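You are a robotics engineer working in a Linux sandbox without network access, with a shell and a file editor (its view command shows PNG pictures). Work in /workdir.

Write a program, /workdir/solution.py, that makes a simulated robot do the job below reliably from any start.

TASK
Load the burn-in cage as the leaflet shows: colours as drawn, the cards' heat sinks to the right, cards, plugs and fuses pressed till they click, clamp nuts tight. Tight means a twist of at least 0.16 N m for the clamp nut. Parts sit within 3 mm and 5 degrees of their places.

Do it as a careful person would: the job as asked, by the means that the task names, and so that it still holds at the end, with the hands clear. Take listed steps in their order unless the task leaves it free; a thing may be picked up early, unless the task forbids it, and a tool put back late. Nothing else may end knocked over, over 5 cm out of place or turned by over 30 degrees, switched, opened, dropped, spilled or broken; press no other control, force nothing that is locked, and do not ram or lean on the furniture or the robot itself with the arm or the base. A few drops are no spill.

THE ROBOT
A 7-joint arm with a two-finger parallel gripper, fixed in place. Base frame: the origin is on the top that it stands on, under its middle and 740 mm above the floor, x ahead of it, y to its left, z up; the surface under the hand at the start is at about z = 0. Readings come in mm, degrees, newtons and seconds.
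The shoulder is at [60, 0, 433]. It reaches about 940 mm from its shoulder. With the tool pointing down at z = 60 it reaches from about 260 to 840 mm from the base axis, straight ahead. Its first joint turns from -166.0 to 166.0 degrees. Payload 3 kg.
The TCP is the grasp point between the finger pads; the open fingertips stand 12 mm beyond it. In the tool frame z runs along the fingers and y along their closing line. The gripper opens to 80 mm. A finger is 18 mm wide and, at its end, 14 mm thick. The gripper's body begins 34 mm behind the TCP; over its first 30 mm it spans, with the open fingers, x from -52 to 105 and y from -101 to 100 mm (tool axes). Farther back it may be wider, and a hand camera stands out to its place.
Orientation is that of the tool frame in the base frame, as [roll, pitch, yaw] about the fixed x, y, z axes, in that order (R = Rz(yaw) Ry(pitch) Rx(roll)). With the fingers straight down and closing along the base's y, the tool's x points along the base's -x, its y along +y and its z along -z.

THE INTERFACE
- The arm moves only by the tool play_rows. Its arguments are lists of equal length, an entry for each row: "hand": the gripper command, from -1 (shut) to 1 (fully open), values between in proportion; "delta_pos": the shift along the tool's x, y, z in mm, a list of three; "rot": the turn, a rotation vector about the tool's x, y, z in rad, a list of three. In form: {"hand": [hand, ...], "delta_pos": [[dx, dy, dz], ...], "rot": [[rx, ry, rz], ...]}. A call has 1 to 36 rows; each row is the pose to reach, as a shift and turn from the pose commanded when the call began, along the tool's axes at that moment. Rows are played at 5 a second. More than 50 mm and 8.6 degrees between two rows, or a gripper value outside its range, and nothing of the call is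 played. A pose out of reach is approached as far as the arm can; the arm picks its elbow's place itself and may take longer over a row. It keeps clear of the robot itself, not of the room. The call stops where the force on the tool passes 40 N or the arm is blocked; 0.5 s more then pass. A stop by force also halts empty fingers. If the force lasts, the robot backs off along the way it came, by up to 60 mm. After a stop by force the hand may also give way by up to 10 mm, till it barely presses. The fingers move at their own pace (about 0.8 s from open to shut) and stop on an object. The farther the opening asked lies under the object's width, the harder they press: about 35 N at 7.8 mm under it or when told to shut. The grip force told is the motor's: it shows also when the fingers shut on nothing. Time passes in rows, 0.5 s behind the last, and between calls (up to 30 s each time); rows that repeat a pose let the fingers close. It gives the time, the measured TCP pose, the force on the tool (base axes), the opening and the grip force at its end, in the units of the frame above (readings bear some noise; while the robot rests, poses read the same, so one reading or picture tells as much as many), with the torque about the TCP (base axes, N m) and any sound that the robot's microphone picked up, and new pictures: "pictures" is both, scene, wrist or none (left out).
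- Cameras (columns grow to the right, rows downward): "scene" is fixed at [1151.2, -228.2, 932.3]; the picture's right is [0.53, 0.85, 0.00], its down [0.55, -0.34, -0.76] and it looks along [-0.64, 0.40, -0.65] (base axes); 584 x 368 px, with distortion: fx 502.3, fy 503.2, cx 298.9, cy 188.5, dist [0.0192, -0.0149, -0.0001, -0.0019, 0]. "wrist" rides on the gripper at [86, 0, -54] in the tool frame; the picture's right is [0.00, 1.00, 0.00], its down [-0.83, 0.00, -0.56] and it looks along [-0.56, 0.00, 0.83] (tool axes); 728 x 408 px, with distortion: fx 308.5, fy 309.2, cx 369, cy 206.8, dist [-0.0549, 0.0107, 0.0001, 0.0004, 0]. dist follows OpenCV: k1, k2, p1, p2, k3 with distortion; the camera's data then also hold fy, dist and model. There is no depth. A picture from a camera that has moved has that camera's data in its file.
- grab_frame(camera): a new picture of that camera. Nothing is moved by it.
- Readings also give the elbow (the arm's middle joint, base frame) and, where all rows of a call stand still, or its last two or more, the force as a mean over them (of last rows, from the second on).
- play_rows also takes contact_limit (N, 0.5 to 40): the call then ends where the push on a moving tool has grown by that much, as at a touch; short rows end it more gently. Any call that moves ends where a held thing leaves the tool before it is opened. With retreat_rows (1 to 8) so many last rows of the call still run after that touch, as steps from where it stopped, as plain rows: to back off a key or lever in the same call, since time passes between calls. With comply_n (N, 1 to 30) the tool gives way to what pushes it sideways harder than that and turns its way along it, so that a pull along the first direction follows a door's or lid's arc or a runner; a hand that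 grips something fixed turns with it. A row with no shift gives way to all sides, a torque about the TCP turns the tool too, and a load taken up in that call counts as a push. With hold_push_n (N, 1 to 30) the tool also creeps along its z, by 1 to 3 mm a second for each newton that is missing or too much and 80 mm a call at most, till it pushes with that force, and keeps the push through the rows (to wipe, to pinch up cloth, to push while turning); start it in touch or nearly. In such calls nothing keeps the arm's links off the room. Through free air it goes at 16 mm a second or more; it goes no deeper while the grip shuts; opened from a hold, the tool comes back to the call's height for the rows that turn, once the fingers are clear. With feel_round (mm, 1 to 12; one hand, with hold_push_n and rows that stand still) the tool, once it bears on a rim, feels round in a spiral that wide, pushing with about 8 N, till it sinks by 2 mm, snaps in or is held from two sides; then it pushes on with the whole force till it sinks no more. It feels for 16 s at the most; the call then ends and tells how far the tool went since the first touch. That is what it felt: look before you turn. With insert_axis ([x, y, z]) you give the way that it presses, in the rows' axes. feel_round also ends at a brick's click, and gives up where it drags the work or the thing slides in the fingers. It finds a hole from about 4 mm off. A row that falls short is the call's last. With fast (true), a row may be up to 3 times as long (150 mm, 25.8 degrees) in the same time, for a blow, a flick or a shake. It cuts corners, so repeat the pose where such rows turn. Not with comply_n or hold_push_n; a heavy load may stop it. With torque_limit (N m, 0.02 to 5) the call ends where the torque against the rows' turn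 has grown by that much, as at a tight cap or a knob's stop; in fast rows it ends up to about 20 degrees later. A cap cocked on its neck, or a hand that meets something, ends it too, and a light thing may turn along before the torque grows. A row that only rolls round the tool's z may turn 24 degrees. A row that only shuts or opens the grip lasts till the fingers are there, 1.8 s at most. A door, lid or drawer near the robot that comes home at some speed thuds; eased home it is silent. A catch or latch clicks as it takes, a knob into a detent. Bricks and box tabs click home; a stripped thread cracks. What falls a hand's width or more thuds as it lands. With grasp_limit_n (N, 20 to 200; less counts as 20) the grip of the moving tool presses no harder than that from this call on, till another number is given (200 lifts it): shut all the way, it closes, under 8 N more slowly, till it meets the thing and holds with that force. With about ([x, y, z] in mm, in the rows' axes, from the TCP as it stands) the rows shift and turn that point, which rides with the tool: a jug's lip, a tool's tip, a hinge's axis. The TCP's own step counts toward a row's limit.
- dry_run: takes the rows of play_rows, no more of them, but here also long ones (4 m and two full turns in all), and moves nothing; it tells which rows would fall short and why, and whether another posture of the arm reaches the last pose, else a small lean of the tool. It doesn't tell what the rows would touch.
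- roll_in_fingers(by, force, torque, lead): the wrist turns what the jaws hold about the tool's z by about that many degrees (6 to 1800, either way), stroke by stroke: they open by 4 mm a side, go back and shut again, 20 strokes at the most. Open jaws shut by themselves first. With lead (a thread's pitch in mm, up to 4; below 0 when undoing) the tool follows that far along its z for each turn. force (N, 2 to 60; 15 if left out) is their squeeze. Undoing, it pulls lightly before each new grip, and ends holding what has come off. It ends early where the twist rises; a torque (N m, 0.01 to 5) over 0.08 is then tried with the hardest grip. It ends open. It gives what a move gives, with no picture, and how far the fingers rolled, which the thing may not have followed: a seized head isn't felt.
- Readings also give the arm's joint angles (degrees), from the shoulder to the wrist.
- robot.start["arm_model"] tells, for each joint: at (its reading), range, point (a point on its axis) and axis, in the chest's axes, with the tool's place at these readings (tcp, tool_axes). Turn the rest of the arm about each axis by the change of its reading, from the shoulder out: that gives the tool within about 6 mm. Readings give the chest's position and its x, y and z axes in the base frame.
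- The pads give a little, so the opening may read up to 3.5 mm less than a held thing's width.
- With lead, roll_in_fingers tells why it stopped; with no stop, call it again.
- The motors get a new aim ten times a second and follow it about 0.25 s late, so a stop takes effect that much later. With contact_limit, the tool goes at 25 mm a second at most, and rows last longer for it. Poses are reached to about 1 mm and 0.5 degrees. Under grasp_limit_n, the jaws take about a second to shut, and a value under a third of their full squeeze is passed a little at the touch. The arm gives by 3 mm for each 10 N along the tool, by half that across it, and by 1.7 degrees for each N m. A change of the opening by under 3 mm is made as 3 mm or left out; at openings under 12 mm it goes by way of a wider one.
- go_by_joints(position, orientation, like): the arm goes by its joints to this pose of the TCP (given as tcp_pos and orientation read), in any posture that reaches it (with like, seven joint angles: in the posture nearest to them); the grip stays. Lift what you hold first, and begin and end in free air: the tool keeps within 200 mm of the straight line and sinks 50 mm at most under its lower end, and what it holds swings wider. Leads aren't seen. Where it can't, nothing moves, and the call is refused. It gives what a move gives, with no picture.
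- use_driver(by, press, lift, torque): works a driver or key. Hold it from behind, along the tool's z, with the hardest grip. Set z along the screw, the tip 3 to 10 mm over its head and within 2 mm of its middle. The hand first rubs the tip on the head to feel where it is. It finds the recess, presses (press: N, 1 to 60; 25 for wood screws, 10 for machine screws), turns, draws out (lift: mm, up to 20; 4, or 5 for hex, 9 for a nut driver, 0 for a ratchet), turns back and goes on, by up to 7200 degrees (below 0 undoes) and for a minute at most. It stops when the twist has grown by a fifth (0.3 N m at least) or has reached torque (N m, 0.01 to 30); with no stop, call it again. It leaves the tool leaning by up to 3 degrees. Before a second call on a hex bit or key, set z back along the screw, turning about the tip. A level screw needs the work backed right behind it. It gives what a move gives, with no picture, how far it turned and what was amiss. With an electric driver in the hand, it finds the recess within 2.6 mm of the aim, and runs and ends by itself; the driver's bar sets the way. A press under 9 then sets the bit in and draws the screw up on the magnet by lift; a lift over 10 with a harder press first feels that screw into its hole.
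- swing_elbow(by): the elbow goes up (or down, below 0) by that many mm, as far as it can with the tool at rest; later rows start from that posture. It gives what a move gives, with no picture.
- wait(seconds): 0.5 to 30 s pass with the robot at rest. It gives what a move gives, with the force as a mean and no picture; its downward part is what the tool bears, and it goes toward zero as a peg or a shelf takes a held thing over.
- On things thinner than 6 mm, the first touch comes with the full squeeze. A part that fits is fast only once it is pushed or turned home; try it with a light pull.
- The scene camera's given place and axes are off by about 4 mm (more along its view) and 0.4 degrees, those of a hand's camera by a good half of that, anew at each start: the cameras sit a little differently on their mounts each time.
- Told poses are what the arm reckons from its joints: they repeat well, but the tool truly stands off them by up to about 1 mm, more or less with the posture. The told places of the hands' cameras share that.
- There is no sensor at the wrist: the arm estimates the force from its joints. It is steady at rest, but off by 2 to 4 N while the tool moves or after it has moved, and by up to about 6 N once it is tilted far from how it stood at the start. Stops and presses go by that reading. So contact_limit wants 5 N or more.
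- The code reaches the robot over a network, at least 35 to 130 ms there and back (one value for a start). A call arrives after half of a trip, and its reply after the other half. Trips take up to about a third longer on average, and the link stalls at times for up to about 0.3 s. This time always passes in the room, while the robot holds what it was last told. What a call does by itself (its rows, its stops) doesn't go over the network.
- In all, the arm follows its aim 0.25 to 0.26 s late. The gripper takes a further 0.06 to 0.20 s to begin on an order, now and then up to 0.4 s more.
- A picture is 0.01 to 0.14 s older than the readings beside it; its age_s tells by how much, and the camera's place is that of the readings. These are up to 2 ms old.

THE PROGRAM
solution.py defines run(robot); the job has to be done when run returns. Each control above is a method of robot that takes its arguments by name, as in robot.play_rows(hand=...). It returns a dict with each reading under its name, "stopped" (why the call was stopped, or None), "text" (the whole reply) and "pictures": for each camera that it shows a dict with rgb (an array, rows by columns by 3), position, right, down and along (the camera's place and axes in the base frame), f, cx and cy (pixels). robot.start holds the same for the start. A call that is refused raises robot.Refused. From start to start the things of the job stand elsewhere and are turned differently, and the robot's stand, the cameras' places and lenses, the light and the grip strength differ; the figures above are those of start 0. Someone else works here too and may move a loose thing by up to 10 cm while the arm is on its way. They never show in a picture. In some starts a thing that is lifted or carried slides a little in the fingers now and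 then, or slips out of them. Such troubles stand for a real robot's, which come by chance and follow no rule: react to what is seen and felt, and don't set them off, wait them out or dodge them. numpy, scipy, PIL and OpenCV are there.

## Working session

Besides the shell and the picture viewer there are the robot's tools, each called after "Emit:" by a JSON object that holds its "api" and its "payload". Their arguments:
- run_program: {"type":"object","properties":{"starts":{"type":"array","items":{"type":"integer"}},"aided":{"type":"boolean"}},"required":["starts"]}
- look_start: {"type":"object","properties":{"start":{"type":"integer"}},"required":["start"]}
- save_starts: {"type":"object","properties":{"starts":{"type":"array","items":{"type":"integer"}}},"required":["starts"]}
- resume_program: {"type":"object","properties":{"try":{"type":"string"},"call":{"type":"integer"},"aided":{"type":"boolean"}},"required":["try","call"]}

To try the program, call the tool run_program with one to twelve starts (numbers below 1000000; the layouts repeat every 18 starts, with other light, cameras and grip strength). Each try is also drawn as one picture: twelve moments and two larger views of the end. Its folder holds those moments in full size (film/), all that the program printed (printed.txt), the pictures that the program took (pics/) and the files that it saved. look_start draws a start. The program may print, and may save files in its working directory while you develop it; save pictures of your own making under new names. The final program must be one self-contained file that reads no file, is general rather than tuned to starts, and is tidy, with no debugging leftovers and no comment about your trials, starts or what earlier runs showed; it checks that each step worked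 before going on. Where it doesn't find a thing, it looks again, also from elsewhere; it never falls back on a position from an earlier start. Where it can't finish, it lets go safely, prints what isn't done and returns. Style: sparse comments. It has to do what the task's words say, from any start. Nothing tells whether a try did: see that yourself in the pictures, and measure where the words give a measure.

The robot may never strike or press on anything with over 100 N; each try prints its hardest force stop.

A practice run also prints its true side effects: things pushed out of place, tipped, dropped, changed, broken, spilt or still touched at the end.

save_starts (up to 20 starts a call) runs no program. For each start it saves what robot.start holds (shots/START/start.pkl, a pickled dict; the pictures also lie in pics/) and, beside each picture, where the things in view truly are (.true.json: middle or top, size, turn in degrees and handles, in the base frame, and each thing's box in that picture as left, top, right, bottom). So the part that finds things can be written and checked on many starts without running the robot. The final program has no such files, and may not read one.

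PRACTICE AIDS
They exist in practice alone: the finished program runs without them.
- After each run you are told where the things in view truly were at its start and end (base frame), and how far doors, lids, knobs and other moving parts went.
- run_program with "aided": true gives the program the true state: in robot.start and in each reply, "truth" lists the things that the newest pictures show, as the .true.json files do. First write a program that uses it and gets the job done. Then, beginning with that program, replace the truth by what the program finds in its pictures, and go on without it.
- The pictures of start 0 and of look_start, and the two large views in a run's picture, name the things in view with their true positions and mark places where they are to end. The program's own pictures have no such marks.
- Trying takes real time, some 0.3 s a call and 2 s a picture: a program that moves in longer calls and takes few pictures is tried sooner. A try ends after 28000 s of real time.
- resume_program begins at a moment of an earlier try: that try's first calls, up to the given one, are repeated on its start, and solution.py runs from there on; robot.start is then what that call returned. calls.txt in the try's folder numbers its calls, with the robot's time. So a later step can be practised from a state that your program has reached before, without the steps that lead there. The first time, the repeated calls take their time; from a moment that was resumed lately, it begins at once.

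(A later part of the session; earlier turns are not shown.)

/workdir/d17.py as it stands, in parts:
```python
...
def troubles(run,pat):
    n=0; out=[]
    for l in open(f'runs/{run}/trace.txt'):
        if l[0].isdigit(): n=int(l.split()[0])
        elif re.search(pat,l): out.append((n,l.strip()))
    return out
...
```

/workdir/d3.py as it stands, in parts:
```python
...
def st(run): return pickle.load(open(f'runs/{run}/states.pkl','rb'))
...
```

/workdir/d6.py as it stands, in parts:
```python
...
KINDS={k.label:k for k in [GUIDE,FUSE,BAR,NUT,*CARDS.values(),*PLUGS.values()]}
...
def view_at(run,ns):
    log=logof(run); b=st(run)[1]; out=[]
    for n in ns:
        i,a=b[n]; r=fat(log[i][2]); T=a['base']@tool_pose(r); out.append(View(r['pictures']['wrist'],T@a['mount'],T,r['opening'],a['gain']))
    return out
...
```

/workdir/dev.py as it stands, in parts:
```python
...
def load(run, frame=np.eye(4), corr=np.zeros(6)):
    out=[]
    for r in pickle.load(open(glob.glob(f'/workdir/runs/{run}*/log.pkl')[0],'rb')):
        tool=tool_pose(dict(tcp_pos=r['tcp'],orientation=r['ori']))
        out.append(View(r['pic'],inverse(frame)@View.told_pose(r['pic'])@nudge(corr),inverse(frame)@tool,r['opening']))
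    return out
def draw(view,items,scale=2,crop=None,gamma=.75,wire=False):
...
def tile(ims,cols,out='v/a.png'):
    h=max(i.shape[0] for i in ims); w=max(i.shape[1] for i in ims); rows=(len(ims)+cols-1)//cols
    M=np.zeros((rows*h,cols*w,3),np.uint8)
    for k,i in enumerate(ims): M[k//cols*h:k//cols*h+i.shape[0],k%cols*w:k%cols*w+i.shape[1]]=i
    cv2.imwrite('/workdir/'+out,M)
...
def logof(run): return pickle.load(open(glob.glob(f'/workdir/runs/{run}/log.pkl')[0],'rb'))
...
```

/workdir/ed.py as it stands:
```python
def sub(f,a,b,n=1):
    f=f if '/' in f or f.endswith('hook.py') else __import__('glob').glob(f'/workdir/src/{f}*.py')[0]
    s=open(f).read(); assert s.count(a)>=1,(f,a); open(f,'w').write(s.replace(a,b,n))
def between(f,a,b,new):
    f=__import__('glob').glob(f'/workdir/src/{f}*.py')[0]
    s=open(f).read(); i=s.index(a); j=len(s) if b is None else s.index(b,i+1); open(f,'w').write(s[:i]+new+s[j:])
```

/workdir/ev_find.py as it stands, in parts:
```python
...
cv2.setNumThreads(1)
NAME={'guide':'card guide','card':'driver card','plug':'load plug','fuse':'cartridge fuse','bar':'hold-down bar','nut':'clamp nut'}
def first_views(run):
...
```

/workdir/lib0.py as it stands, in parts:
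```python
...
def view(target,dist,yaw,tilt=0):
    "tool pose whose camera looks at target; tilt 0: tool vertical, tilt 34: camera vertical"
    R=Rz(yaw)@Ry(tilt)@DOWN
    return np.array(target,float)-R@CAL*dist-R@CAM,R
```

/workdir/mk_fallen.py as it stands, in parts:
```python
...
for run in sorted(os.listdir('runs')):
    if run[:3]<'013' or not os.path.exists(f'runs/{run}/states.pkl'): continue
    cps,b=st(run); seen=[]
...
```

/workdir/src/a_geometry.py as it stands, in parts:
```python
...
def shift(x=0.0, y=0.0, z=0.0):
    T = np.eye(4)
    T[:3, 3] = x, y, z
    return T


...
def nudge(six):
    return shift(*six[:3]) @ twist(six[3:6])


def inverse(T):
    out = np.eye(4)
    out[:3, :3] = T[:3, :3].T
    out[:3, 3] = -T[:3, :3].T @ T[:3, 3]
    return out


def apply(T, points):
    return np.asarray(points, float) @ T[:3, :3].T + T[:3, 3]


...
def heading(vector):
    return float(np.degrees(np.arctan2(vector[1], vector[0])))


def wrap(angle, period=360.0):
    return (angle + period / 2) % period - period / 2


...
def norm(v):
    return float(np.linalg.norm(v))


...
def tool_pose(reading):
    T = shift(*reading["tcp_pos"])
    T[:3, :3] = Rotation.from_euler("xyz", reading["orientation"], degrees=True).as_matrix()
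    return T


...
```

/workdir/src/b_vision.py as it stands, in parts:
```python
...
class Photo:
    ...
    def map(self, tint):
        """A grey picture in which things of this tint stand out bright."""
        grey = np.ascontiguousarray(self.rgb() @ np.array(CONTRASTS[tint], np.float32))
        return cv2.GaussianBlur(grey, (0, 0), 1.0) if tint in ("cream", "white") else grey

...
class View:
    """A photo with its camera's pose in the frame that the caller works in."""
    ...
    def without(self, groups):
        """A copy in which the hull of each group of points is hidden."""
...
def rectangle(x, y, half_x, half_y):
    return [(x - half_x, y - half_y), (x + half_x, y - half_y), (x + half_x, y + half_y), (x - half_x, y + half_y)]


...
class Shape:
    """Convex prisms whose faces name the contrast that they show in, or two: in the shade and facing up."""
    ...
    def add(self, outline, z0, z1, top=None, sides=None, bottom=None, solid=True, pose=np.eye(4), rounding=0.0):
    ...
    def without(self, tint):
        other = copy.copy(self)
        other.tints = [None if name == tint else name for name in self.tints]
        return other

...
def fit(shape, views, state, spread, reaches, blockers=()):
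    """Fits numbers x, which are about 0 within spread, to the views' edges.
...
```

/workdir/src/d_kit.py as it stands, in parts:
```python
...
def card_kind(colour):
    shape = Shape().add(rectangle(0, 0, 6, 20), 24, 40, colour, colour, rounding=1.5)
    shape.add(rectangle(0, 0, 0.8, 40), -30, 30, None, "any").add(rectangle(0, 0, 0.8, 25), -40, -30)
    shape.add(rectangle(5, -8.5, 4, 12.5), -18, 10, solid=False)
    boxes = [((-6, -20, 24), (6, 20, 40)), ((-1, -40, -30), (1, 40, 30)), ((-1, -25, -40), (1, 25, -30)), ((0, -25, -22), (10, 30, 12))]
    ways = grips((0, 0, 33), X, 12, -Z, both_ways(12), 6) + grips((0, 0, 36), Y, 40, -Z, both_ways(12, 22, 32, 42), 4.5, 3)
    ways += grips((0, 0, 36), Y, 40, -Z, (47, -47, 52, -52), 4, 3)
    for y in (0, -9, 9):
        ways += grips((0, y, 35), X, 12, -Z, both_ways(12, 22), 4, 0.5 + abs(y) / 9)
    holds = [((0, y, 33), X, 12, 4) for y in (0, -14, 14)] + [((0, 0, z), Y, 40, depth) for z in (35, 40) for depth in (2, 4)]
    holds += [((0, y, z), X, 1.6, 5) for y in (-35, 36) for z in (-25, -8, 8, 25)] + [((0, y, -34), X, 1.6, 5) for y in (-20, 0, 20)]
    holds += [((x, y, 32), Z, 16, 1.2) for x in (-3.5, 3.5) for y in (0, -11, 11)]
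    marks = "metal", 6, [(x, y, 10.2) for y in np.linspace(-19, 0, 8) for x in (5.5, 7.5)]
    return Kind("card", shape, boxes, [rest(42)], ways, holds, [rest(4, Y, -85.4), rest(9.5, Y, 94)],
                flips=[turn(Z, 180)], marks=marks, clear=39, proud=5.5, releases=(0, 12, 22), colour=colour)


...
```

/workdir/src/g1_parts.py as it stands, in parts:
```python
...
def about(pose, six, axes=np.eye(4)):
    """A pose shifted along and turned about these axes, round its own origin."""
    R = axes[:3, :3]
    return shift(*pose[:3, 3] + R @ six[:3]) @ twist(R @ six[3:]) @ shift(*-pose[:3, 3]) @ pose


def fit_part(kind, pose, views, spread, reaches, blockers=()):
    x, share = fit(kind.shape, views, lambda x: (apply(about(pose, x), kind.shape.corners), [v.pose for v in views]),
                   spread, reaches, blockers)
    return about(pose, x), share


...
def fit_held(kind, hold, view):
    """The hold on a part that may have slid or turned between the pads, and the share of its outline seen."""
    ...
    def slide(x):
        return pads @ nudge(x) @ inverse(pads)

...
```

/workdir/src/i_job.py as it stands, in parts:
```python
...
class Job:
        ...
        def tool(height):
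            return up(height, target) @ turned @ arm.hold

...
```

View /workdir/v/a.png

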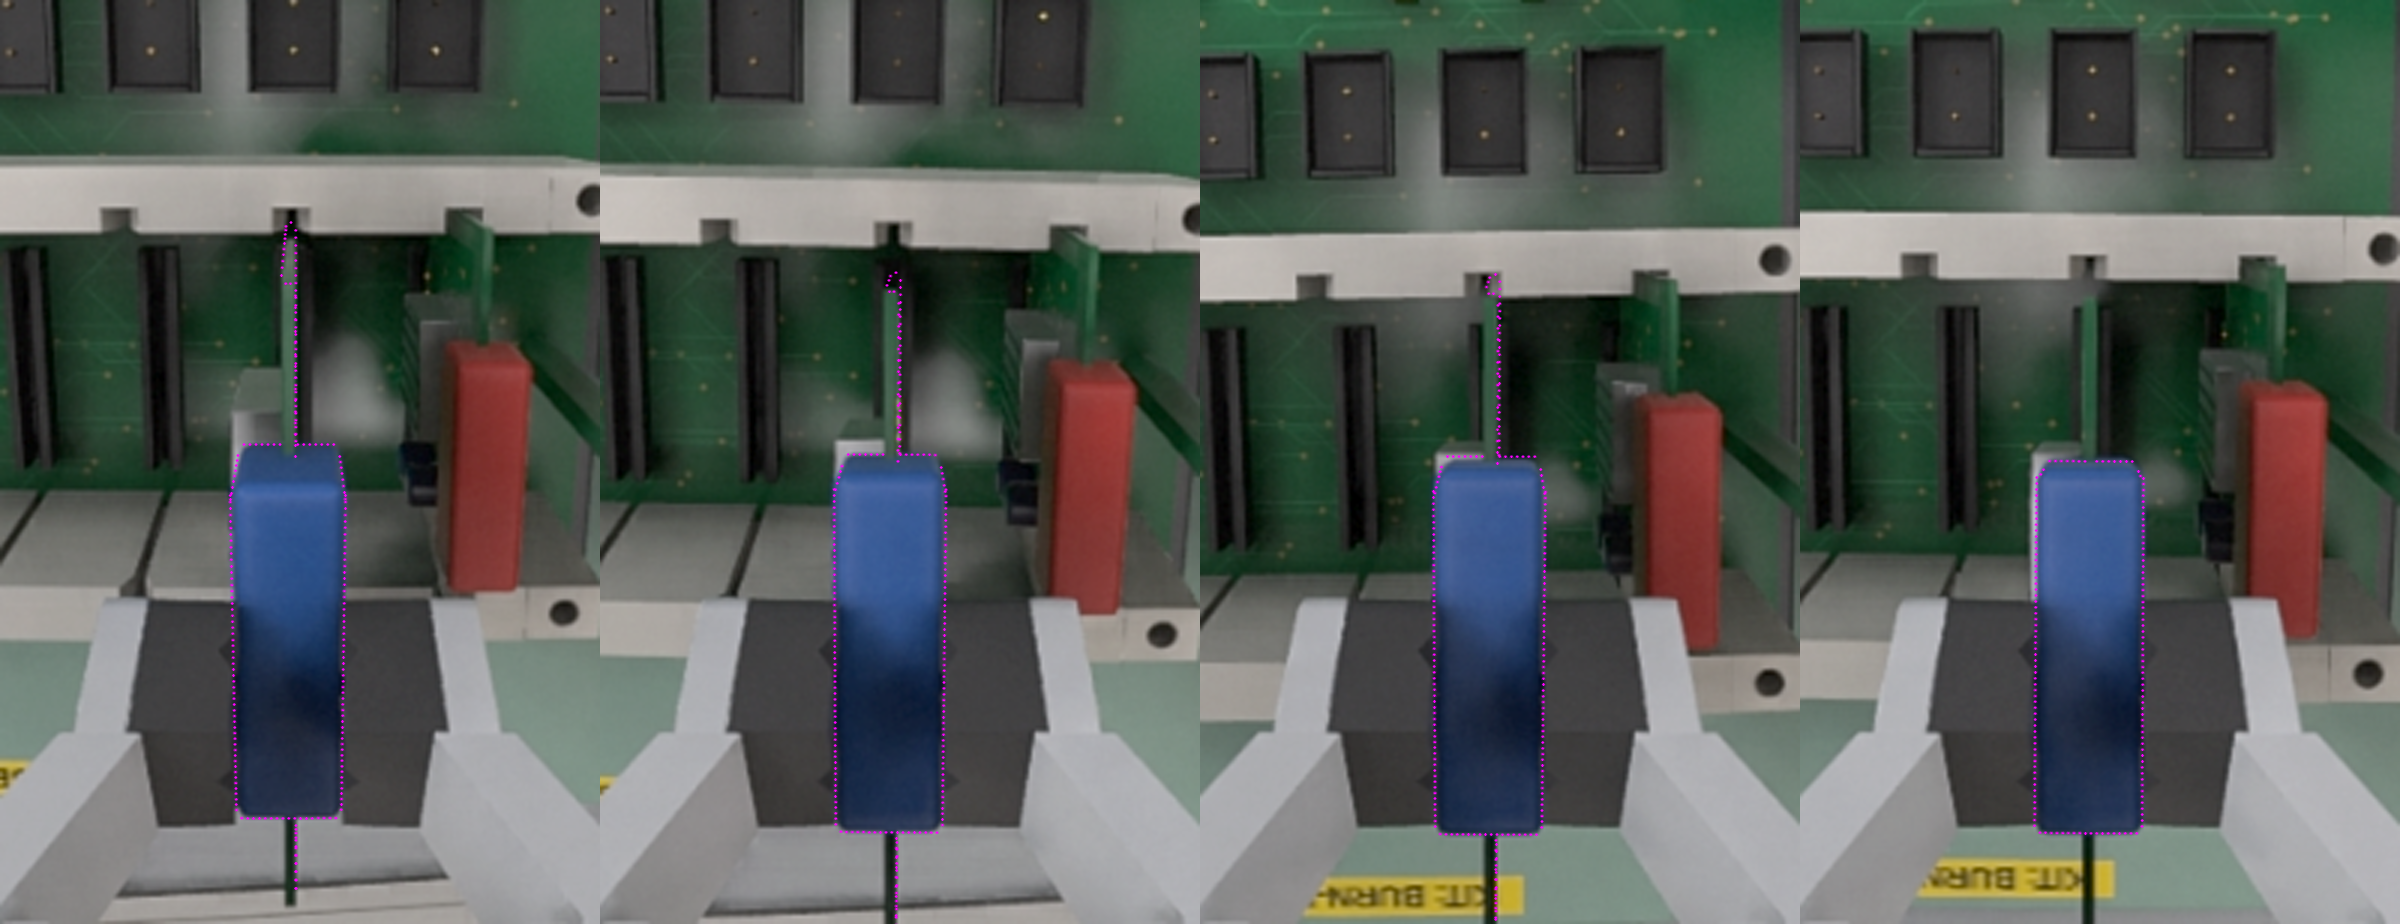

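```bash
cd /workdir && cat > mk_cardholds.py <<'EOF'
from d6 import *
import os,re
out=[]
for run in sorted(os.listdir('runs')):
    if run[:3] not in ('014','015','016','019') or not os.path.exists(f'runs/{run}/states.pkl'): continue
    log=logof(run); b=st(run)[1]; ks=sorted(b); tr=open(f'runs/{run}/trace.txt').read().split('\n')
    notes={}; n=0
    for l in tr:
        if l[:1].isdigit(): n=int(l.split()[0])
        elif l.startswith('# set in'): notes[n]=float(l.strip(']').split()[-1].strip(']'))
    for j,n in enumerate(ks[:-1]):
        i,a=b[n]
        if a['held'] is None or 'card' not in a['parts'][a['held']]['kind']: continue
        if n+2 not in notes: continue
        r=log[i][2]; kind=a['parts'][a['held']]['kind']; T=a['base']@tool_pose(r)
        ts=[t for t in r.get('truth',[]) if t['name']==kind.replace('card','driver card')]
        if not ts: continue
        P=T@inverse(a['hold']); t=min(ts,key=lambda t:norm(apply(a['base'],t['centre'])-P[:3,3]))
        first=ks[j-1]==n-1
        pa=b[ks[j-1]][1]
        out.append(dict(run=run,n=n,kind=kind,first=first,hold0=pa['hold'] if first else a['hold'],hold=a['hold'],truth=(apply(a['base'],t['centre']),t['tilt'],wrap(t['yaw']+heading(a['base'][:,0]))),T=T,mount=a['mount'],gain=a['gain'],opening=r['opening'],pic=r['pictures']['wrist'],h=notes[n+2]))
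pickle.dump(out,open('cardholds.pkl','wb')); print(len(out))
rows=[]
for o in out:
    if not o['first']: continue
    P=o['T']@inverse(o['hold']); g=o['hold']
    cl='X' if abs(g[0,1])>.7 else 'Y' if abs(g[1,1])>.7 else 'Z'
    lean=np.degrees(np.arcsin(-o['T'][2,0]))
    rows.append((cl,round(heading(-o['T'][:,0])/90)%4*90,round(lean),o['kind'][0],o['run'][:3]+'_'+o['run'][9:],o['n'],(o['truth'][0]-P[:3,3]).round(0).astype(int).tolist(),o['truth'][1],o['h']))
import itertools
for k,g in itertools.groupby(sorted(rows),key=lambda r:r[:2]):
    g=list(g); print(k,len(g),'tilts',collections.Counter(r[7] for r in g).most_common(),'mean err',np.mean([r[6] for r in g],0))
    for r in g:
        if r[7]>=2 or r[8]>20: print('    ',*r[2:])
EOF
python3 mk_cardholds.py
```

```text
160
('X', 90) 28 tilts [(1, 12), (0, 11), (2, 2), (3, 2), (7, 1)] mean err [ 1.5  -0.07  0.  ]
     -45 y 014_83 304 [1, 2, 1] 2 37.53
     -22 b 015_90 135 [6, -3, 1] 7 34.2
     -22 b 019_162 207 [2, 2, -1] 3 39.05
     -21 b 014_72 159 [1, -2, 1] 3 35.88
     -1 b 019_173 821 [0, -1, 1] 2 39.12
('X', 270) 28 tilts [(0, 14), (1, 13), (2, 1)] mean err [ 0.96  0.29 -0.29]
     -24 r 014_74 241 [1, 0, 0] 2 5.09
     22 b 015_90 206 [1, 2, 0] 0 38.78
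('Y', 0) 41 tilts [(1, 27), (0, 11), (2, 3)] mean err [ 1.56 -0.1   0.24]
     -32 b 015_92 179 [2, 0, 0] 1 39.67
     2 r 016_110 88 [2, 0, 0] 2 5.46
     2 y 016_109 152 [2, 0, 0] 2 4.99
     3 b 015_91 224 [2, 0, 0] 2 4.96
     47 y 019_164 454 [2, -1, 0] 0 39.2
     52 y 014_86 314 [1, 0, 0] 1 21.98
('Y', 180) 33 tilts [(2, 11), (1, 11), (0, 10), (3, 1)] mean err [0.79 0.27 0.03]
     -56 b 019_163 431 [0, -1, 0] 2 40.1
     1 r 015_90 269 [1, 1, 0] 2 4.83
     1 r 015_92 87 [0, 0, 1] 2 4.93
     13 b 014_86 621 [1, 0, 1] 2 4.71
     13 y 014_72 799 [1, 0, 0] 2 5.38
     13 y 015_90 250 [0, 0, 0] 2 5.84
     13 y 019_162 392 [0, 1, 0] 2 5.38
     22 r 014_83 203 [0, 1, 0] 2 40.35
     23 b 014_72 501 [0, 1, 0] 2 5.27
     23 b 015_90 291 [0, 1, 0] 2 5.64
     23 b 019_162 508 [-1, 0, 0] 2 39.29
     24 b 016_112 195 [-2, 1, 0] 3 40.38
     42 r 019_164 312 [2, 0, -1] 0 40.54
     48 b 019_162 294 [-2, 2, 1] 1 39.66
```

```bash
cd /workdir && cat > d25.py <<'EOF'
from d6 import *
H=pickle.load(open('cardholds.pkl','rb'))
def hview(o):
    p=dict(o['pic']); p['rgb']=cv2.imdecode(p['rgb'],1); return View(p,o['T']@o['mount'],o['T'],o['opening'],o['gain'])
def get(s):
    a,n=s.split(':'); return next(o for o in H if o['run'][:3]+'_'+o['run'][9:]==a and o['n']==int(n))
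if __name__=='__main__':
    ims=[]
    for s in sys.argv[1:]:
        o=get(s); v=hview(o); ims.append(draw(v,[(KINDS[o['kind']].shape,o['T']@inverse(o['hold']))],2,(230,60,510,408)))
    tile(ims,3)
EOF
python3 d25.py 016_112:195 019_162:294 015_92:179 016_110:88 015_90:250 019_173:821
```

```text
(no output)
```

View /workdir/v/a.png

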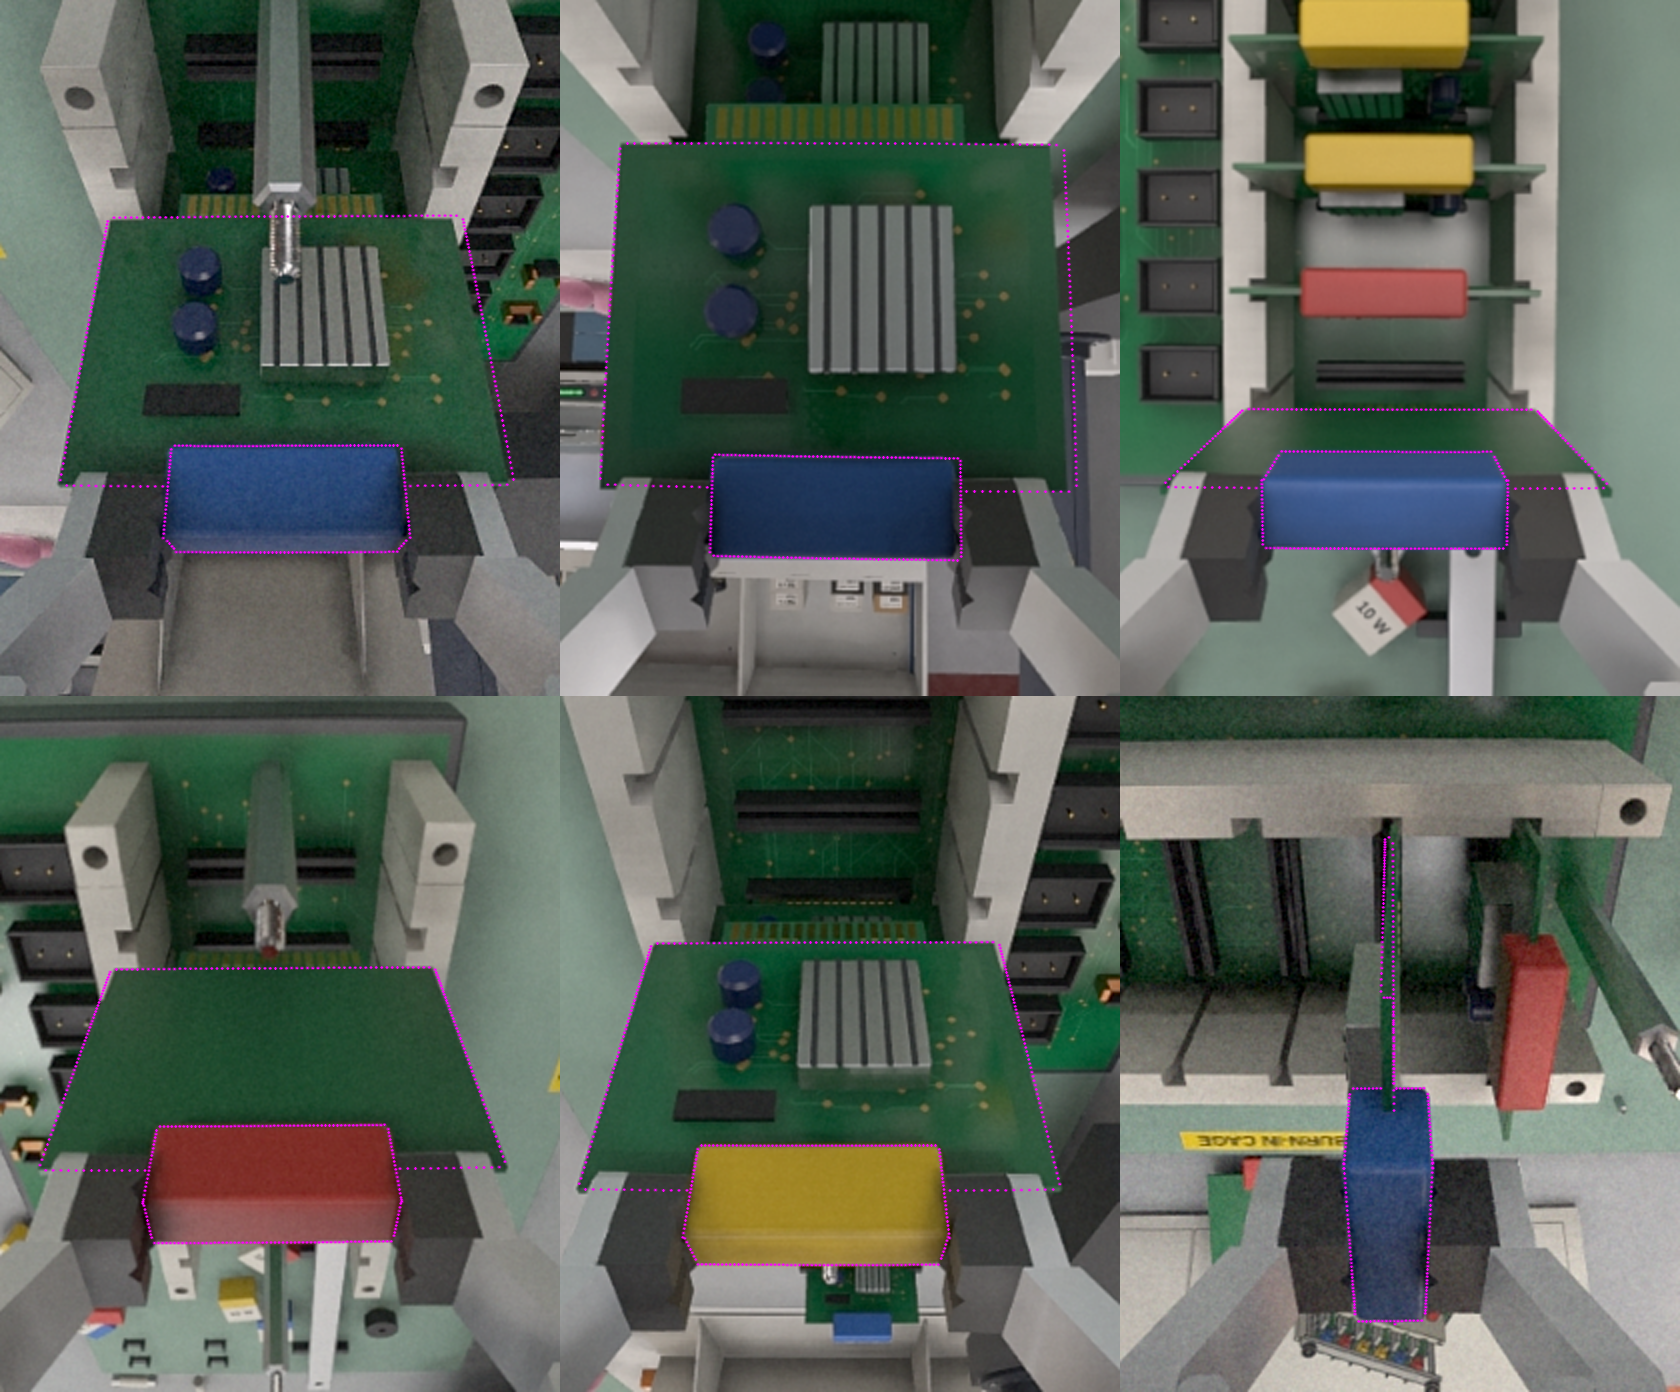

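```bash
cd /workdir && cat > ev_cardhold.py <<'EOF'
from d25 import *
import multiprocessing as mp
cv2.setNumThreads(1)
def shape_of(colour,sink,tab):
    shape = Shape().add(rectangle(0, 0, 6, 20), 24, 40, colour, colour, rounding=1.5)
    shape.add(rectangle(0, 0, 0.8, 40), -30, 30, None, "any").add(rectangle(0, 0, 0.8, 25), -40, -30, None, tab)
    if sink: shape.add(rectangle(*sink[:4]), *sink[4:], "metal", "metal", "metal")
    return shape
pads=shift(z=8)
def refit(shape,hold,view,spread,reaches):
    corners=apply(inverse(hold),shape.corners); slide=lambda x: pads@nudge(x)@inverse(pads)
    x,share=fit(shape,[view],lambda x:(apply(view.tool@slide(x),corners),[view.pose]),spread,reaches)
    return hold@inverse(slide(x)),share
SINK=(5,-8.5,4,12.5,-18,10)
VAR={'base':None,'loose':(None,None,(1,.4,1,1,3,.7),(4,3,2,2)),'loose+tab':(None,'any',(1,.4,1,1,3,.7),(4,4,3,2,2)),'sink':(SINK,None,(1,.4,1,1,3,.7),(4,4,3,2,2)),'sink+tab':(SINK,'any',(1,.4,1,1,3,.7),(6,4,4,3,2,2)),'looser':(SINK,'any',(2,1,2,3,6,2),(6,4,4,3,2,2))}
def one(o):
    v=hview(o); out={}
    for name,var in VAR.items():
        h,s=(o['hold'],1) if var is None else refit(shape_of(o['kind'].split()[0],*var[:2]),o['hold'],v,*var[2:])
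        P=o['T']@inverse(h); out[name]=(o['truth'][0]-P[:3,3],np.degrees(np.arccos(P[2,2].clip(-1,1)))-o['truth'][1],s,h)
    return out
def group(o):
    g=o['hold']; cl='X' if abs(g[0,1])>.7 else 'Y'
    return cl+str(round(heading(-o['T'][:,0])/90)%4*90)
if __name__=='__main__':
    with mp.Pool(2) as p: R=p.map(one,H)
    for name in VAR:
        for gname in ('X90','X270','Y0','Y180'):
            rs=[r[name] for r,o in zip(R,H) if group(o)==gname]; e=np.array([r[0] for r in rs]); t=np.array([r[1] for r in rs])
            print(f'{name:10}{gname:5}',len(rs),'mean',e.mean(0),'sd',e.std(0),'tilt err mean %.2f rms %.2f >1.5: %d'%(t.mean(),np.sqrt((t**2).mean()),(abs(t)>1.5).sum()),'share %.2f'%np.mean([r[2] for r in rs]))
EOF
python3 ev_cardhold.py
```

```text
base      X90   43 mean [ 1.48 -0.92  0.65] sd [1.03 3.61 1.5 ] tilt err mean -3.49 rms 5.60 >1.5: 20 share 1.00
base      X270  30 mean [ 1.01  0.38 -0.32] sd [0.52 0.82 1.39] tilt err mean -0.36 rms 0.67 >1.5: 1 share 1.00
base      Y0    46 mean [ 0.22 -0.07  1.12] sd [4.27 0.45 2.84] tilt err mean -2.36 rms 6.23 >1.5: 7 share 1.00
base      Y180  41 mean [0.59 0.36 0.07] sd [1.15 0.57 0.37] tilt err mean -1.00 rms 1.34 >1.5: 17 share 1.00
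loose     X90   43 mean [ 1.51 -0.87  0.62] sd [0.85 3.24 1.47] tilt err mean -2.69 rms 4.84 >1.5: 18 share 0.87
loose     X270  30 mean [ 1.07 -0.03 -0.51] sd [0.51 0.92 1.35] tilt err mean 0.20 rms 0.55 >1.5: 0 share 0.92
loose     Y0    46 mean [ 0.22 -0.06  1.09] sd [4.32 0.46 2.85] tilt err mean -2.29 rms 6.20 >1.5: 7 share 0.85
loose     Y180  41 mean [0.6  0.38 0.09] sd [1.13 0.57 0.38] tilt err mean -0.79 rms 1.18 >1.5: 14 share 0.83
loose+tab X90   43 mean [ 1.51 -0.83  0.63] sd [0.85 3.2  1.46] tilt err mean -2.59 rms 4.78 >1.5: 16 share 0.88
loose+tab X270  30 mean [ 1.08 -0.17 -0.53] sd [0.51 0.99 1.33] tilt err mean 0.30 rms 0.66 >1.5: 1 share 0.92
loose+tab Y0    46 mean [ 0.19 -0.07  1.08] sd [4.31 0.46 2.86] tilt err mean -2.21 rms 6.19 >1.5: 6 share 0.75
loose+tab Y180  41 mean [0.6  0.4  0.03] sd [1.26 0.62 0.42] tilt err mean -0.63 rms 1.15 >1.5: 13 share 0.73
sink      X90   43 mean [ 1.53 -1.24  0.74] sd [0.84 3.27 1.45] tilt err mean -2.64 rms 4.89 >1.5: 14 share 0.76
sink      X270  30 mean [ 1.15  0.25 -0.45] sd [0.5  1.   1.36] tilt err mean 0.23 rms 0.57 >1.5: 0 share 0.80
sink      Y0    46 mean [ 0.26 -0.06  1.09] sd [4.33 0.46 2.85] tilt err mean -2.23 rms 6.18 >1.5: 7 share 0.85
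sink      Y180  41 mean [0.78 0.26 0.1 ] sd [1.05 0.49 0.37] tilt err mean -0.68 rms 1.11 >1.5: 12 share 0.75
sink+tab  X90   43 mean [ 1.64 -1.08  0.72] sd [0.8  2.87 1.4 ] tilt err mean -2.13 rms 4.41 >1.5: 17 share 0.77
sink+tab  X270  30 mean [ 1.18  0.28 -0.48] sd [0.45 1.12 1.41] tilt err mean 0.35 rms 0.76 >1.5: 1 share 0.82
sink+tab  Y0    46 mean [ 0.35 -0.06  1.07] sd [3.95 0.46 2.84] tilt err mean -2.13 rms 6.06 >1.5: 6 share 0.75
sink+tab  Y180  41 mean [ 1.36  0.15 -0.02] sd [0.64 0.43 0.32] tilt err mean 0.06 rms 0.72 >1.5: 3 share 0.69
looser    X90   43 mean [ 1.78 -0.65  0.59] sd [0.94 2.01 1.26] tilt err mean -0.81 rms 2.81 >1.5: 16 share 0.80
looser    X270  30 mean [ 1.29 -0.35 -0.64] sd [0.58 1.22 1.18] tilt err mean 0.81 rms 1.22 >1.5: 2 share 0.83
looser    Y0    46 mean [ 0.39 -0.09  1.07] sd [3.86 0.47 2.84] tilt err mean -1.97 rms 5.90 >1.5: 5 share 0.75
looser    Y180  41 mean [ 1.38  0.15 -0.03] sd [0.63 0.42 0.33] tilt err mean 0.14 rms 0.92 >1.5: 3 share 0.69
```

```bash
cd /workdir && cat > t_.py <<'EOF'
from ev_cardhold import *
ims=[]
for s in sys.argv[1:]:
    o=get(s); v=hview(o); sh=shape_of(o['kind'].split()[0],SINK,'any'); h,share=refit(sh,o['hold'],v,(1,.4,1,1,3,.7),(6,4,4,3,2,2))
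    P=o['T']@inverse(h); print(s,o['truth'],P[:3,3],np.degrees(np.arccos(P[2,2])),share)
    ims.append(draw(v,[(sh,P)],2.4,(250,80,490,350)))
tile(ims,3)
EOF
python3 t_.py 016_112:195 019_162:294 019_162:207 016_110:88 015_90:250 019_173:821
```

```text
016_112:195 (array([ 78.79,  38.18, 125.  ]), 3, 0.20074702990439164) [ 77.93  37.7  125.06] 2.3916322760334467 0.6696165191740413
019_162:294 (array([-49.27,  38.13, 126.  ]), 1, -0.8166339402636424) [-50.15  37.37 125.75] 1.7738449955086617 0.6417910447761194
019_162:207 (array([-46.27,  39.14, 125.  ]), 3, 0.18336605973635756) [-47.91  38.8  124.89] 2.593902333441842 0.782608695652174
016_110:88 (array([-77.99,  37.63, 125.  ]), 2, 0.012540856817736312) [-79.86  37.18 125.37] 0.30827498237339157 0.8406374501992032
015_90:250 (array([ 15.66,  36.36, 125.  ]), 2, 0.22735024983796848) [ 15.04  36.35 125.01] 1.7278651659022488 0.6646706586826348
019_173:821 (array([-49.38,  34.05, 126.  ]), 2, 0.5017083844171566) [-50.42  34.73 125.23] 1.5596933476992123 0.75
```

View /workdir/v/a.png

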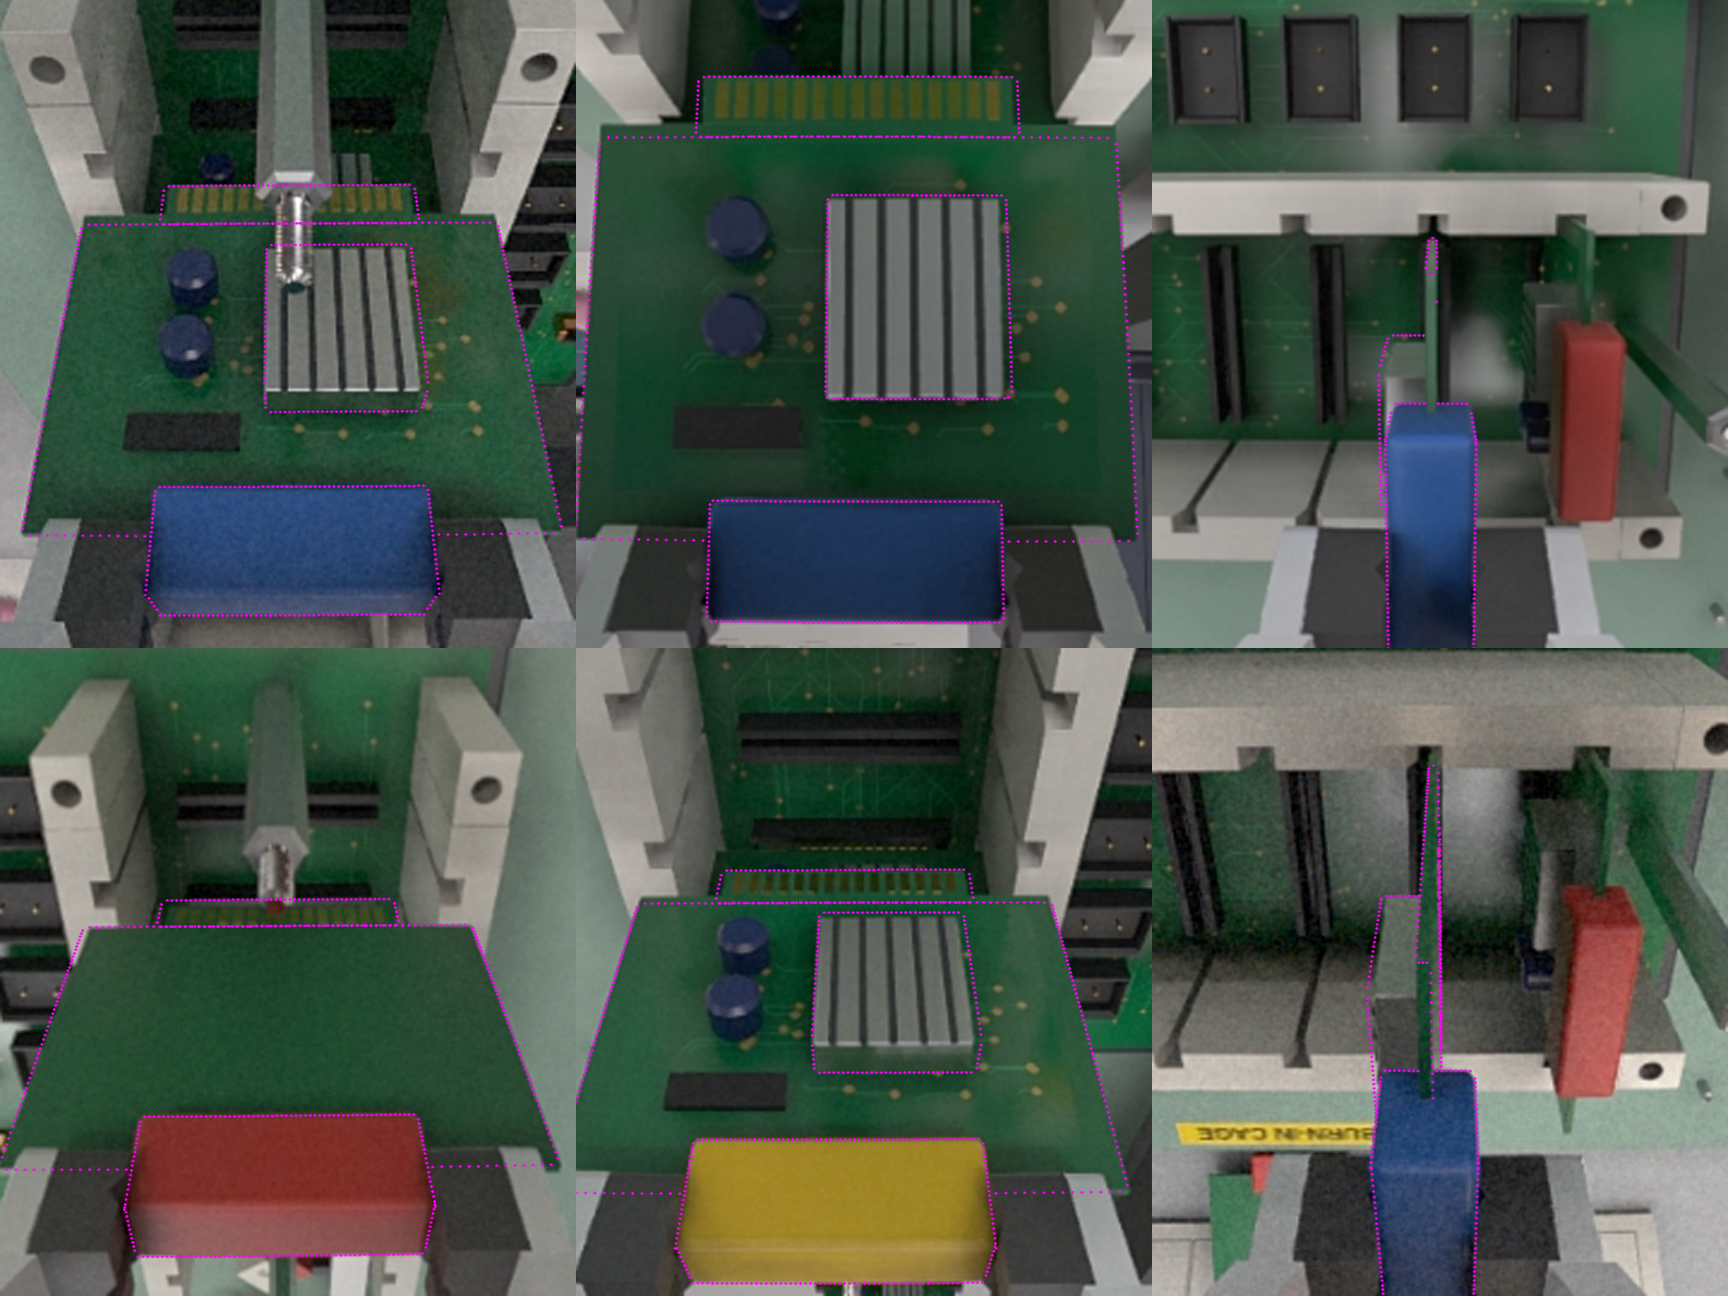

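```bash
cd /workdir && cat > t_.py <<'EOF'
from ev_cardhold import *
P0=np.array([-32,30,40,25,-40,8.8,-21,4,-18,10.])
def build(colour,p):
    b,t,w,tw,tb,sx,y0,y1,z0,z1=p
    shape = Shape().add(rectangle(0, 0, 6, 20), 24, 40, colour, colour, rounding=1.5)
    shape.add(rectangle(0, 0, 0.8, w), b, t, None, "any").add(rectangle(0, 0, 0.8, tw), tb, b, None, "any")
    return shape.add(rectangle((sx+.8)/2,(y0+y1)/2,(sx-.8)/2,(y1-y0)/2), z0,z1, "metal", "metal", "metal")
def one2(o):
    v=hview(o); c=o['kind'].split()[0]; sh=build(c,P0)
    h,s=refit(sh,o['hold'],v,(1,.4,1,1,3,.7),(6,4,4,3,2,2))
    slide=lambda x: pads@nudge(x)@inverse(pads)
    x,share=fit(sh,[v],lambda x:(apply(v.tool@slide(x[:6])@inverse(h),build(c,P0+x[6:]).corners),[v.pose]),(.5,.3,.5,.5,1,.5)+(1,1,.3,1,.5,1,1,1,1,1),(4,3,2,2))
    P=o['T']@inverse(h)
    return P0+x[6:],s,share,np.degrees(np.arccos(P[2,2].clip(-1,1)))-o['truth'][1],o['truth'][0]-P[:3,3]
F=[o for o in H if o['first']]
with mp.Pool(2) as p: R=p.map(one2,F)
for g in ('X90','X270','Y0','Y180'):
    rs=[r for r,o in zip(R,F) if group(o)==g]; t=np.array([r[3] for r in rs]); e=np.array([r[4] for r in rs])
    print(g,np.median([r[0] for r in rs],0),np.median([r[1:3] for r in rs],0),'tilt %.2f %.2f %d'%(t.mean(),np.sqrt((t**2).mean()),(abs(t)>1.5).sum()),e.mean(0),e.std(0))
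EOF
python3 t_.py
```

```text
X90 [-32.    30.    40.    25.   -40.     8.16 -20.94   4.   -17.95   9.94] [0.79 0.85] tilt 0.06 1.31 4 [ 1.76 -0.53  0.33] [0.86 0.84 0.99]
X270 [-32.02  29.97  40.03  25.   -40.     8.63 -21.     4.   -18.     9.98] [0.89 0.9 ] tilt 0.40 0.74 1 [ 1.17  0.05 -0.45] [0.51 0.93 1.35]
Y0 [-31.98  30.    39.95  24.99 -40.01   8.8  -21.     4.   -18.    10.  ] [0.82 0.83] tilt 0.03 0.38 0 [ 1.36 -0.09  0.01] [0.41 0.47 0.37]
Y180 [-32.31  30.    40.01  24.19 -40.01   8.44 -20.06   4.06 -17.73   9.74] [0.76 0.88] tilt -0.09 0.49 1 [ 1.29  0.15 -0.  ] [0.5  0.43 0.34]
```

```bash
cd /workdir && cat > /tmp/e.py <<'EOF'
import sys; sys.path.insert(0,'/workdir')
from ed import *
sub('d','''    shape.add(rectangle(0, 0, 0.8, 40), -30, 30, None, "any").add(rectangle(0, 0, 0.8, 25), -40, -30)
    shape.add(rectangle(5, -8.5, 4, 12.5), -18, 10, solid=False)
    boxes = [((-6, -20, 24), (6, 20, 40)), ((-1, -40, -30), (1, 40, 30)), ((-1, -25, -40), (1, 25, -30)), ((0, -25, -22), (10, 30, 12))]''','''    shape.add(rectangle(0, 0, 0.8, 40), -32, 30, None, "any").add(rectangle(0, 0, 0.8, 24), -40, -32)
    shape.add(rectangle(4.4, -8, 3.6, 12), -18, 10, "metal", "metal", "metal", solid=False)
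    boxes = [((-6, -20, 24), (6, 20, 40)), ((-1, -40, -32), (1, 40, 30)), ((-1, -24, -40), (1, 24, -32)), ((0, -22, -22), (9, 28, 12))]''')
sub('g1','''    x, share = fit(kind.shape, views, lambda x: (apply(about(pose, x), kind.shape.corners), [v.pose for v in views]),
                   spread, reaches, blockers)''','''    shape = kind.shape.without("metal")
    x, share = fit(shape, views, lambda x: (apply(about(pose, x), shape.corners), [v.pose for v in views]), spread, reaches, blockers)''')
EOF
python3 /tmp/e.py; cat > ev_cardhold.py <<'EOF'
from d25 import *
import multiprocessing as mp
cv2.setNumThreads(1)
def held2(kind, hold, view, mode):
    shape, corners, pads = kind.shape.without("white"), apply(inverse(hold), kind.shape.corners), shift(z=8)
    def slide(x): return pads @ nudge(x) @ inverse(pads)
    def fitted(start, reaches=(4, 4, 3, 2, 2), spread=(1.2, 0.3, 1.5, 0.3, 2.0, 0.3)):
        x, share = fit(shape, [view], lambda x: (apply(view.tool @ slide(start + x), corners), [view.pose]), spread, reaches)
        return start + x, share
    def merit(found): return found[1] - 0.012 * norm(found[0][:3]) - 0.005 * norm(found[0][3:])
    loose=(1,.4,1,1,3,.7)
    if mode=='old': 
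        k=copy.copy(kind); k.shape=kind.shape.without('metal'); return fit_held(k,hold,view)
    if mode=='oldsink': return fit_held(kind,hold,view)
    if mode in('A','B'):
        h,s=held2(kind,hold,view,'old' if mode=='A' else 'oldsink'); corners=apply(inverse(h), kind.shape.corners)
        best=fitted(np.zeros(6),(6,4,4,3,2,2),loose); return h@inverse(slide(best[0])),best[1]
    best=fitted(np.zeros(6),(6,4,4,3,2,2),loose)
    if best[1]<0.88:
        ways=((-2.5, 0, 2.5), range(-16, 17, 4))
        starts = [np.r_[aside * X - sink * view.tool[2, :3], 0, swing, 0] for sink, aside, swing in itertools.product((-2, 1, 4, 7), *ways)]
        tried = sorted((fitted(start, (9, 5, 3)) for start in starts), key=merit)
        slid = max([fitted(start,(4,4,3,2,2),loose) for start, _ in tried[-6:]], key=merit)
        if mode=='D':
            starts = [slid[0] + np.r_[0, 0, 0, tilt * hold[1, :3] + swing * Y] for tilt in (-4, 0, 4) for swing in (-5, 0, 5)]
            slid = max([slid] + [fitted(start, spread=loose) for start in starts], key=merit)
        if merit(slid) > merit(best) + 0.04: best = slid
    return hold @ inverse(slide(best[0])), best[1]
MODES=sys.argv[1:]
def one(o):
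    v=hview(o); out={}
    for name in MODES:
        t=time.process_time(); h,s=held2(KINDS[o['kind']],o['hold'],v,name) if name!='src' else fit_held(KINDS[o['kind']],o['hold'],v)
        P=o['T']@inverse(h); out[name]=(o['truth'][0]-P[:3,3],np.degrees(np.arccos(P[2,2].clip(-1,1)))-o['truth'][1],s,time.process_time()-t)
    return out
def group(o):
    g=o['hold']; cl='X' if abs(g[0,1])>.7 else 'Y'
    return cl+str(round(heading(-o['T'][:,0])/90)%4*90)
if __name__=='__main__':
    with mp.Pool(2) as p: R=p.map(one,H,4)
    for name in MODES:
        for gname in ('X90','X270','Y0','Y180'):
            rs=[r[name] for r,o in zip(R,H) if group(o)==gname]; e=np.array([r[0] for r in rs]); t=np.array([r[1] for r in rs])
            print(f'{name:8}{gname:5}',len(rs),'med',np.median(e,0),'sd',e.std(0),'tilt mean %.2f rms %.2f >1.5: %d'%(t.mean(),np.sqrt((t**2).mean()),(abs(t)>1.5).sum()),'share %.2f t %.1f'%(np.mean([r[2] for r in rs]),np.mean([r[3] for r in rs])))
    name=MODES[-1]
    for r,o in zip(R,H):
        if abs(r[name][1])>1.8: print(o['run'][:3]+'_'+o['run'][9:]+':'+str(o['n']),group(o),o['truth'][1],*[f'{r[m][1]:.1f}/{r[m][2]:.2f}' for m in MODES])
EOF
timeout 570 python3 ev_cardhold.py old A B D
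```

```text
old     X90   43 med [ 1.39 -0.21  0.26] sd [0.57 1.52 0.7 ] tilt mean -1.19 rms 2.09 >1.5: 11 share 0.93 t 0.4
old     X270  30 med [1.01 0.25 0.  ] sd [0.5  0.84 0.3 ] tilt mean -0.24 rms 0.63 >1.5: 1 share 0.94 t 0.1
old     Y0    46 med [1.39 0.   0.24] sd [0.42 0.46 0.38] tilt mean -0.42 rms 0.64 >1.5: 1 share 0.89 t 0.3
old     Y180  41 med [1.29 0.17 0.08] sd [0.6  0.42 0.31] tilt mean -0.46 rms 0.82 >1.5: 4 share 0.90 t 0.4
A       X90   43 med [1.34 0.04 0.22] sd [0.53 0.92 0.48] tilt mean -0.41 rms 1.31 >1.5: 5 share 0.89 t 0.4
A       X270  30 med [ 1.25 -0.11 -0.18] sd [0.5  0.88 0.32] tilt mean 0.27 rms 0.53 >1.5: 1 share 0.85 t 0.2
A       Y0    46 med [ 1.36  0.01 -0.11] sd [0.39 0.46 0.38] tilt mean 0.01 rms 0.35 >1.5: 0 share 0.91 t 0.3
A       Y180  41 med [1.3  0.16 0.04] sd [0.55 0.41 0.32] tilt mean -0.16 rms 0.55 >1.5: 1 share 0.89 t 0.5
B       X90   43 med [ 1.38 -0.01  0.2 ] sd [0.62 0.92 0.48] tilt mean -0.31 rms 1.16 >1.5: 6 share 0.89 t 0.6
B       X270  30 med [ 1.26 -0.12 -0.22] sd [0.5  0.92 0.32] tilt mean 0.28 rms 0.54 >1.5: 0 share 0.85 t 0.5
B       Y0    46 med [ 1.36  0.01 -0.11] sd [0.39 0.46 0.37] tilt mean 0.01 rms 0.35 >1.5: 0 share 0.91 t 0.4
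B       Y180  41 med [1.3  0.16 0.04] sd [0.55 0.41 0.32] tilt mean -0.16 rms 0.55 >1.5: 1 share 0.89 t 0.6
D       X90   43 med [1.34 0.07 0.16] sd [0.49 0.86 0.44] tilt mean -0.34 rms 1.26 >1.5: 4 share 0.90 t 0.8
D       X270  30 med [ 1.26 -0.03 -0.16] sd [0.5  0.94 0.38] tilt mean 0.35 rms 0.85 >1.5: 1 share 0.86 t 0.8
D       Y0    46 med [ 1.36  0.02 -0.11] sd [0.39 0.46 0.36] tilt mean 0.01 rms 0.34 >1.5: 0 share 0.91 t 0.3
D       Y180  41 med [1.28 0.16 0.03] sd [0.55 0.42 0.32] tilt mean -0.13 rms 0.54 >1.5: 1 share 0.89 t 0.6
014_83:304 X90 2 -1.9/0.99 -1.9/0.98 -1.9/0.98 -1.8/0.98
015_99:124 X270 1 -0.7/0.96 0.2/0.87 0.2/0.87 3.8/0.99
019_162:214 X90 12 -5.1/0.96 -4.1/0.90 -2.4/0.91 -4.2/0.91
019_162:218 X90 9 -8.5/0.85 -6.2/0.93 2.3/0.97 -6.1/0.93
```

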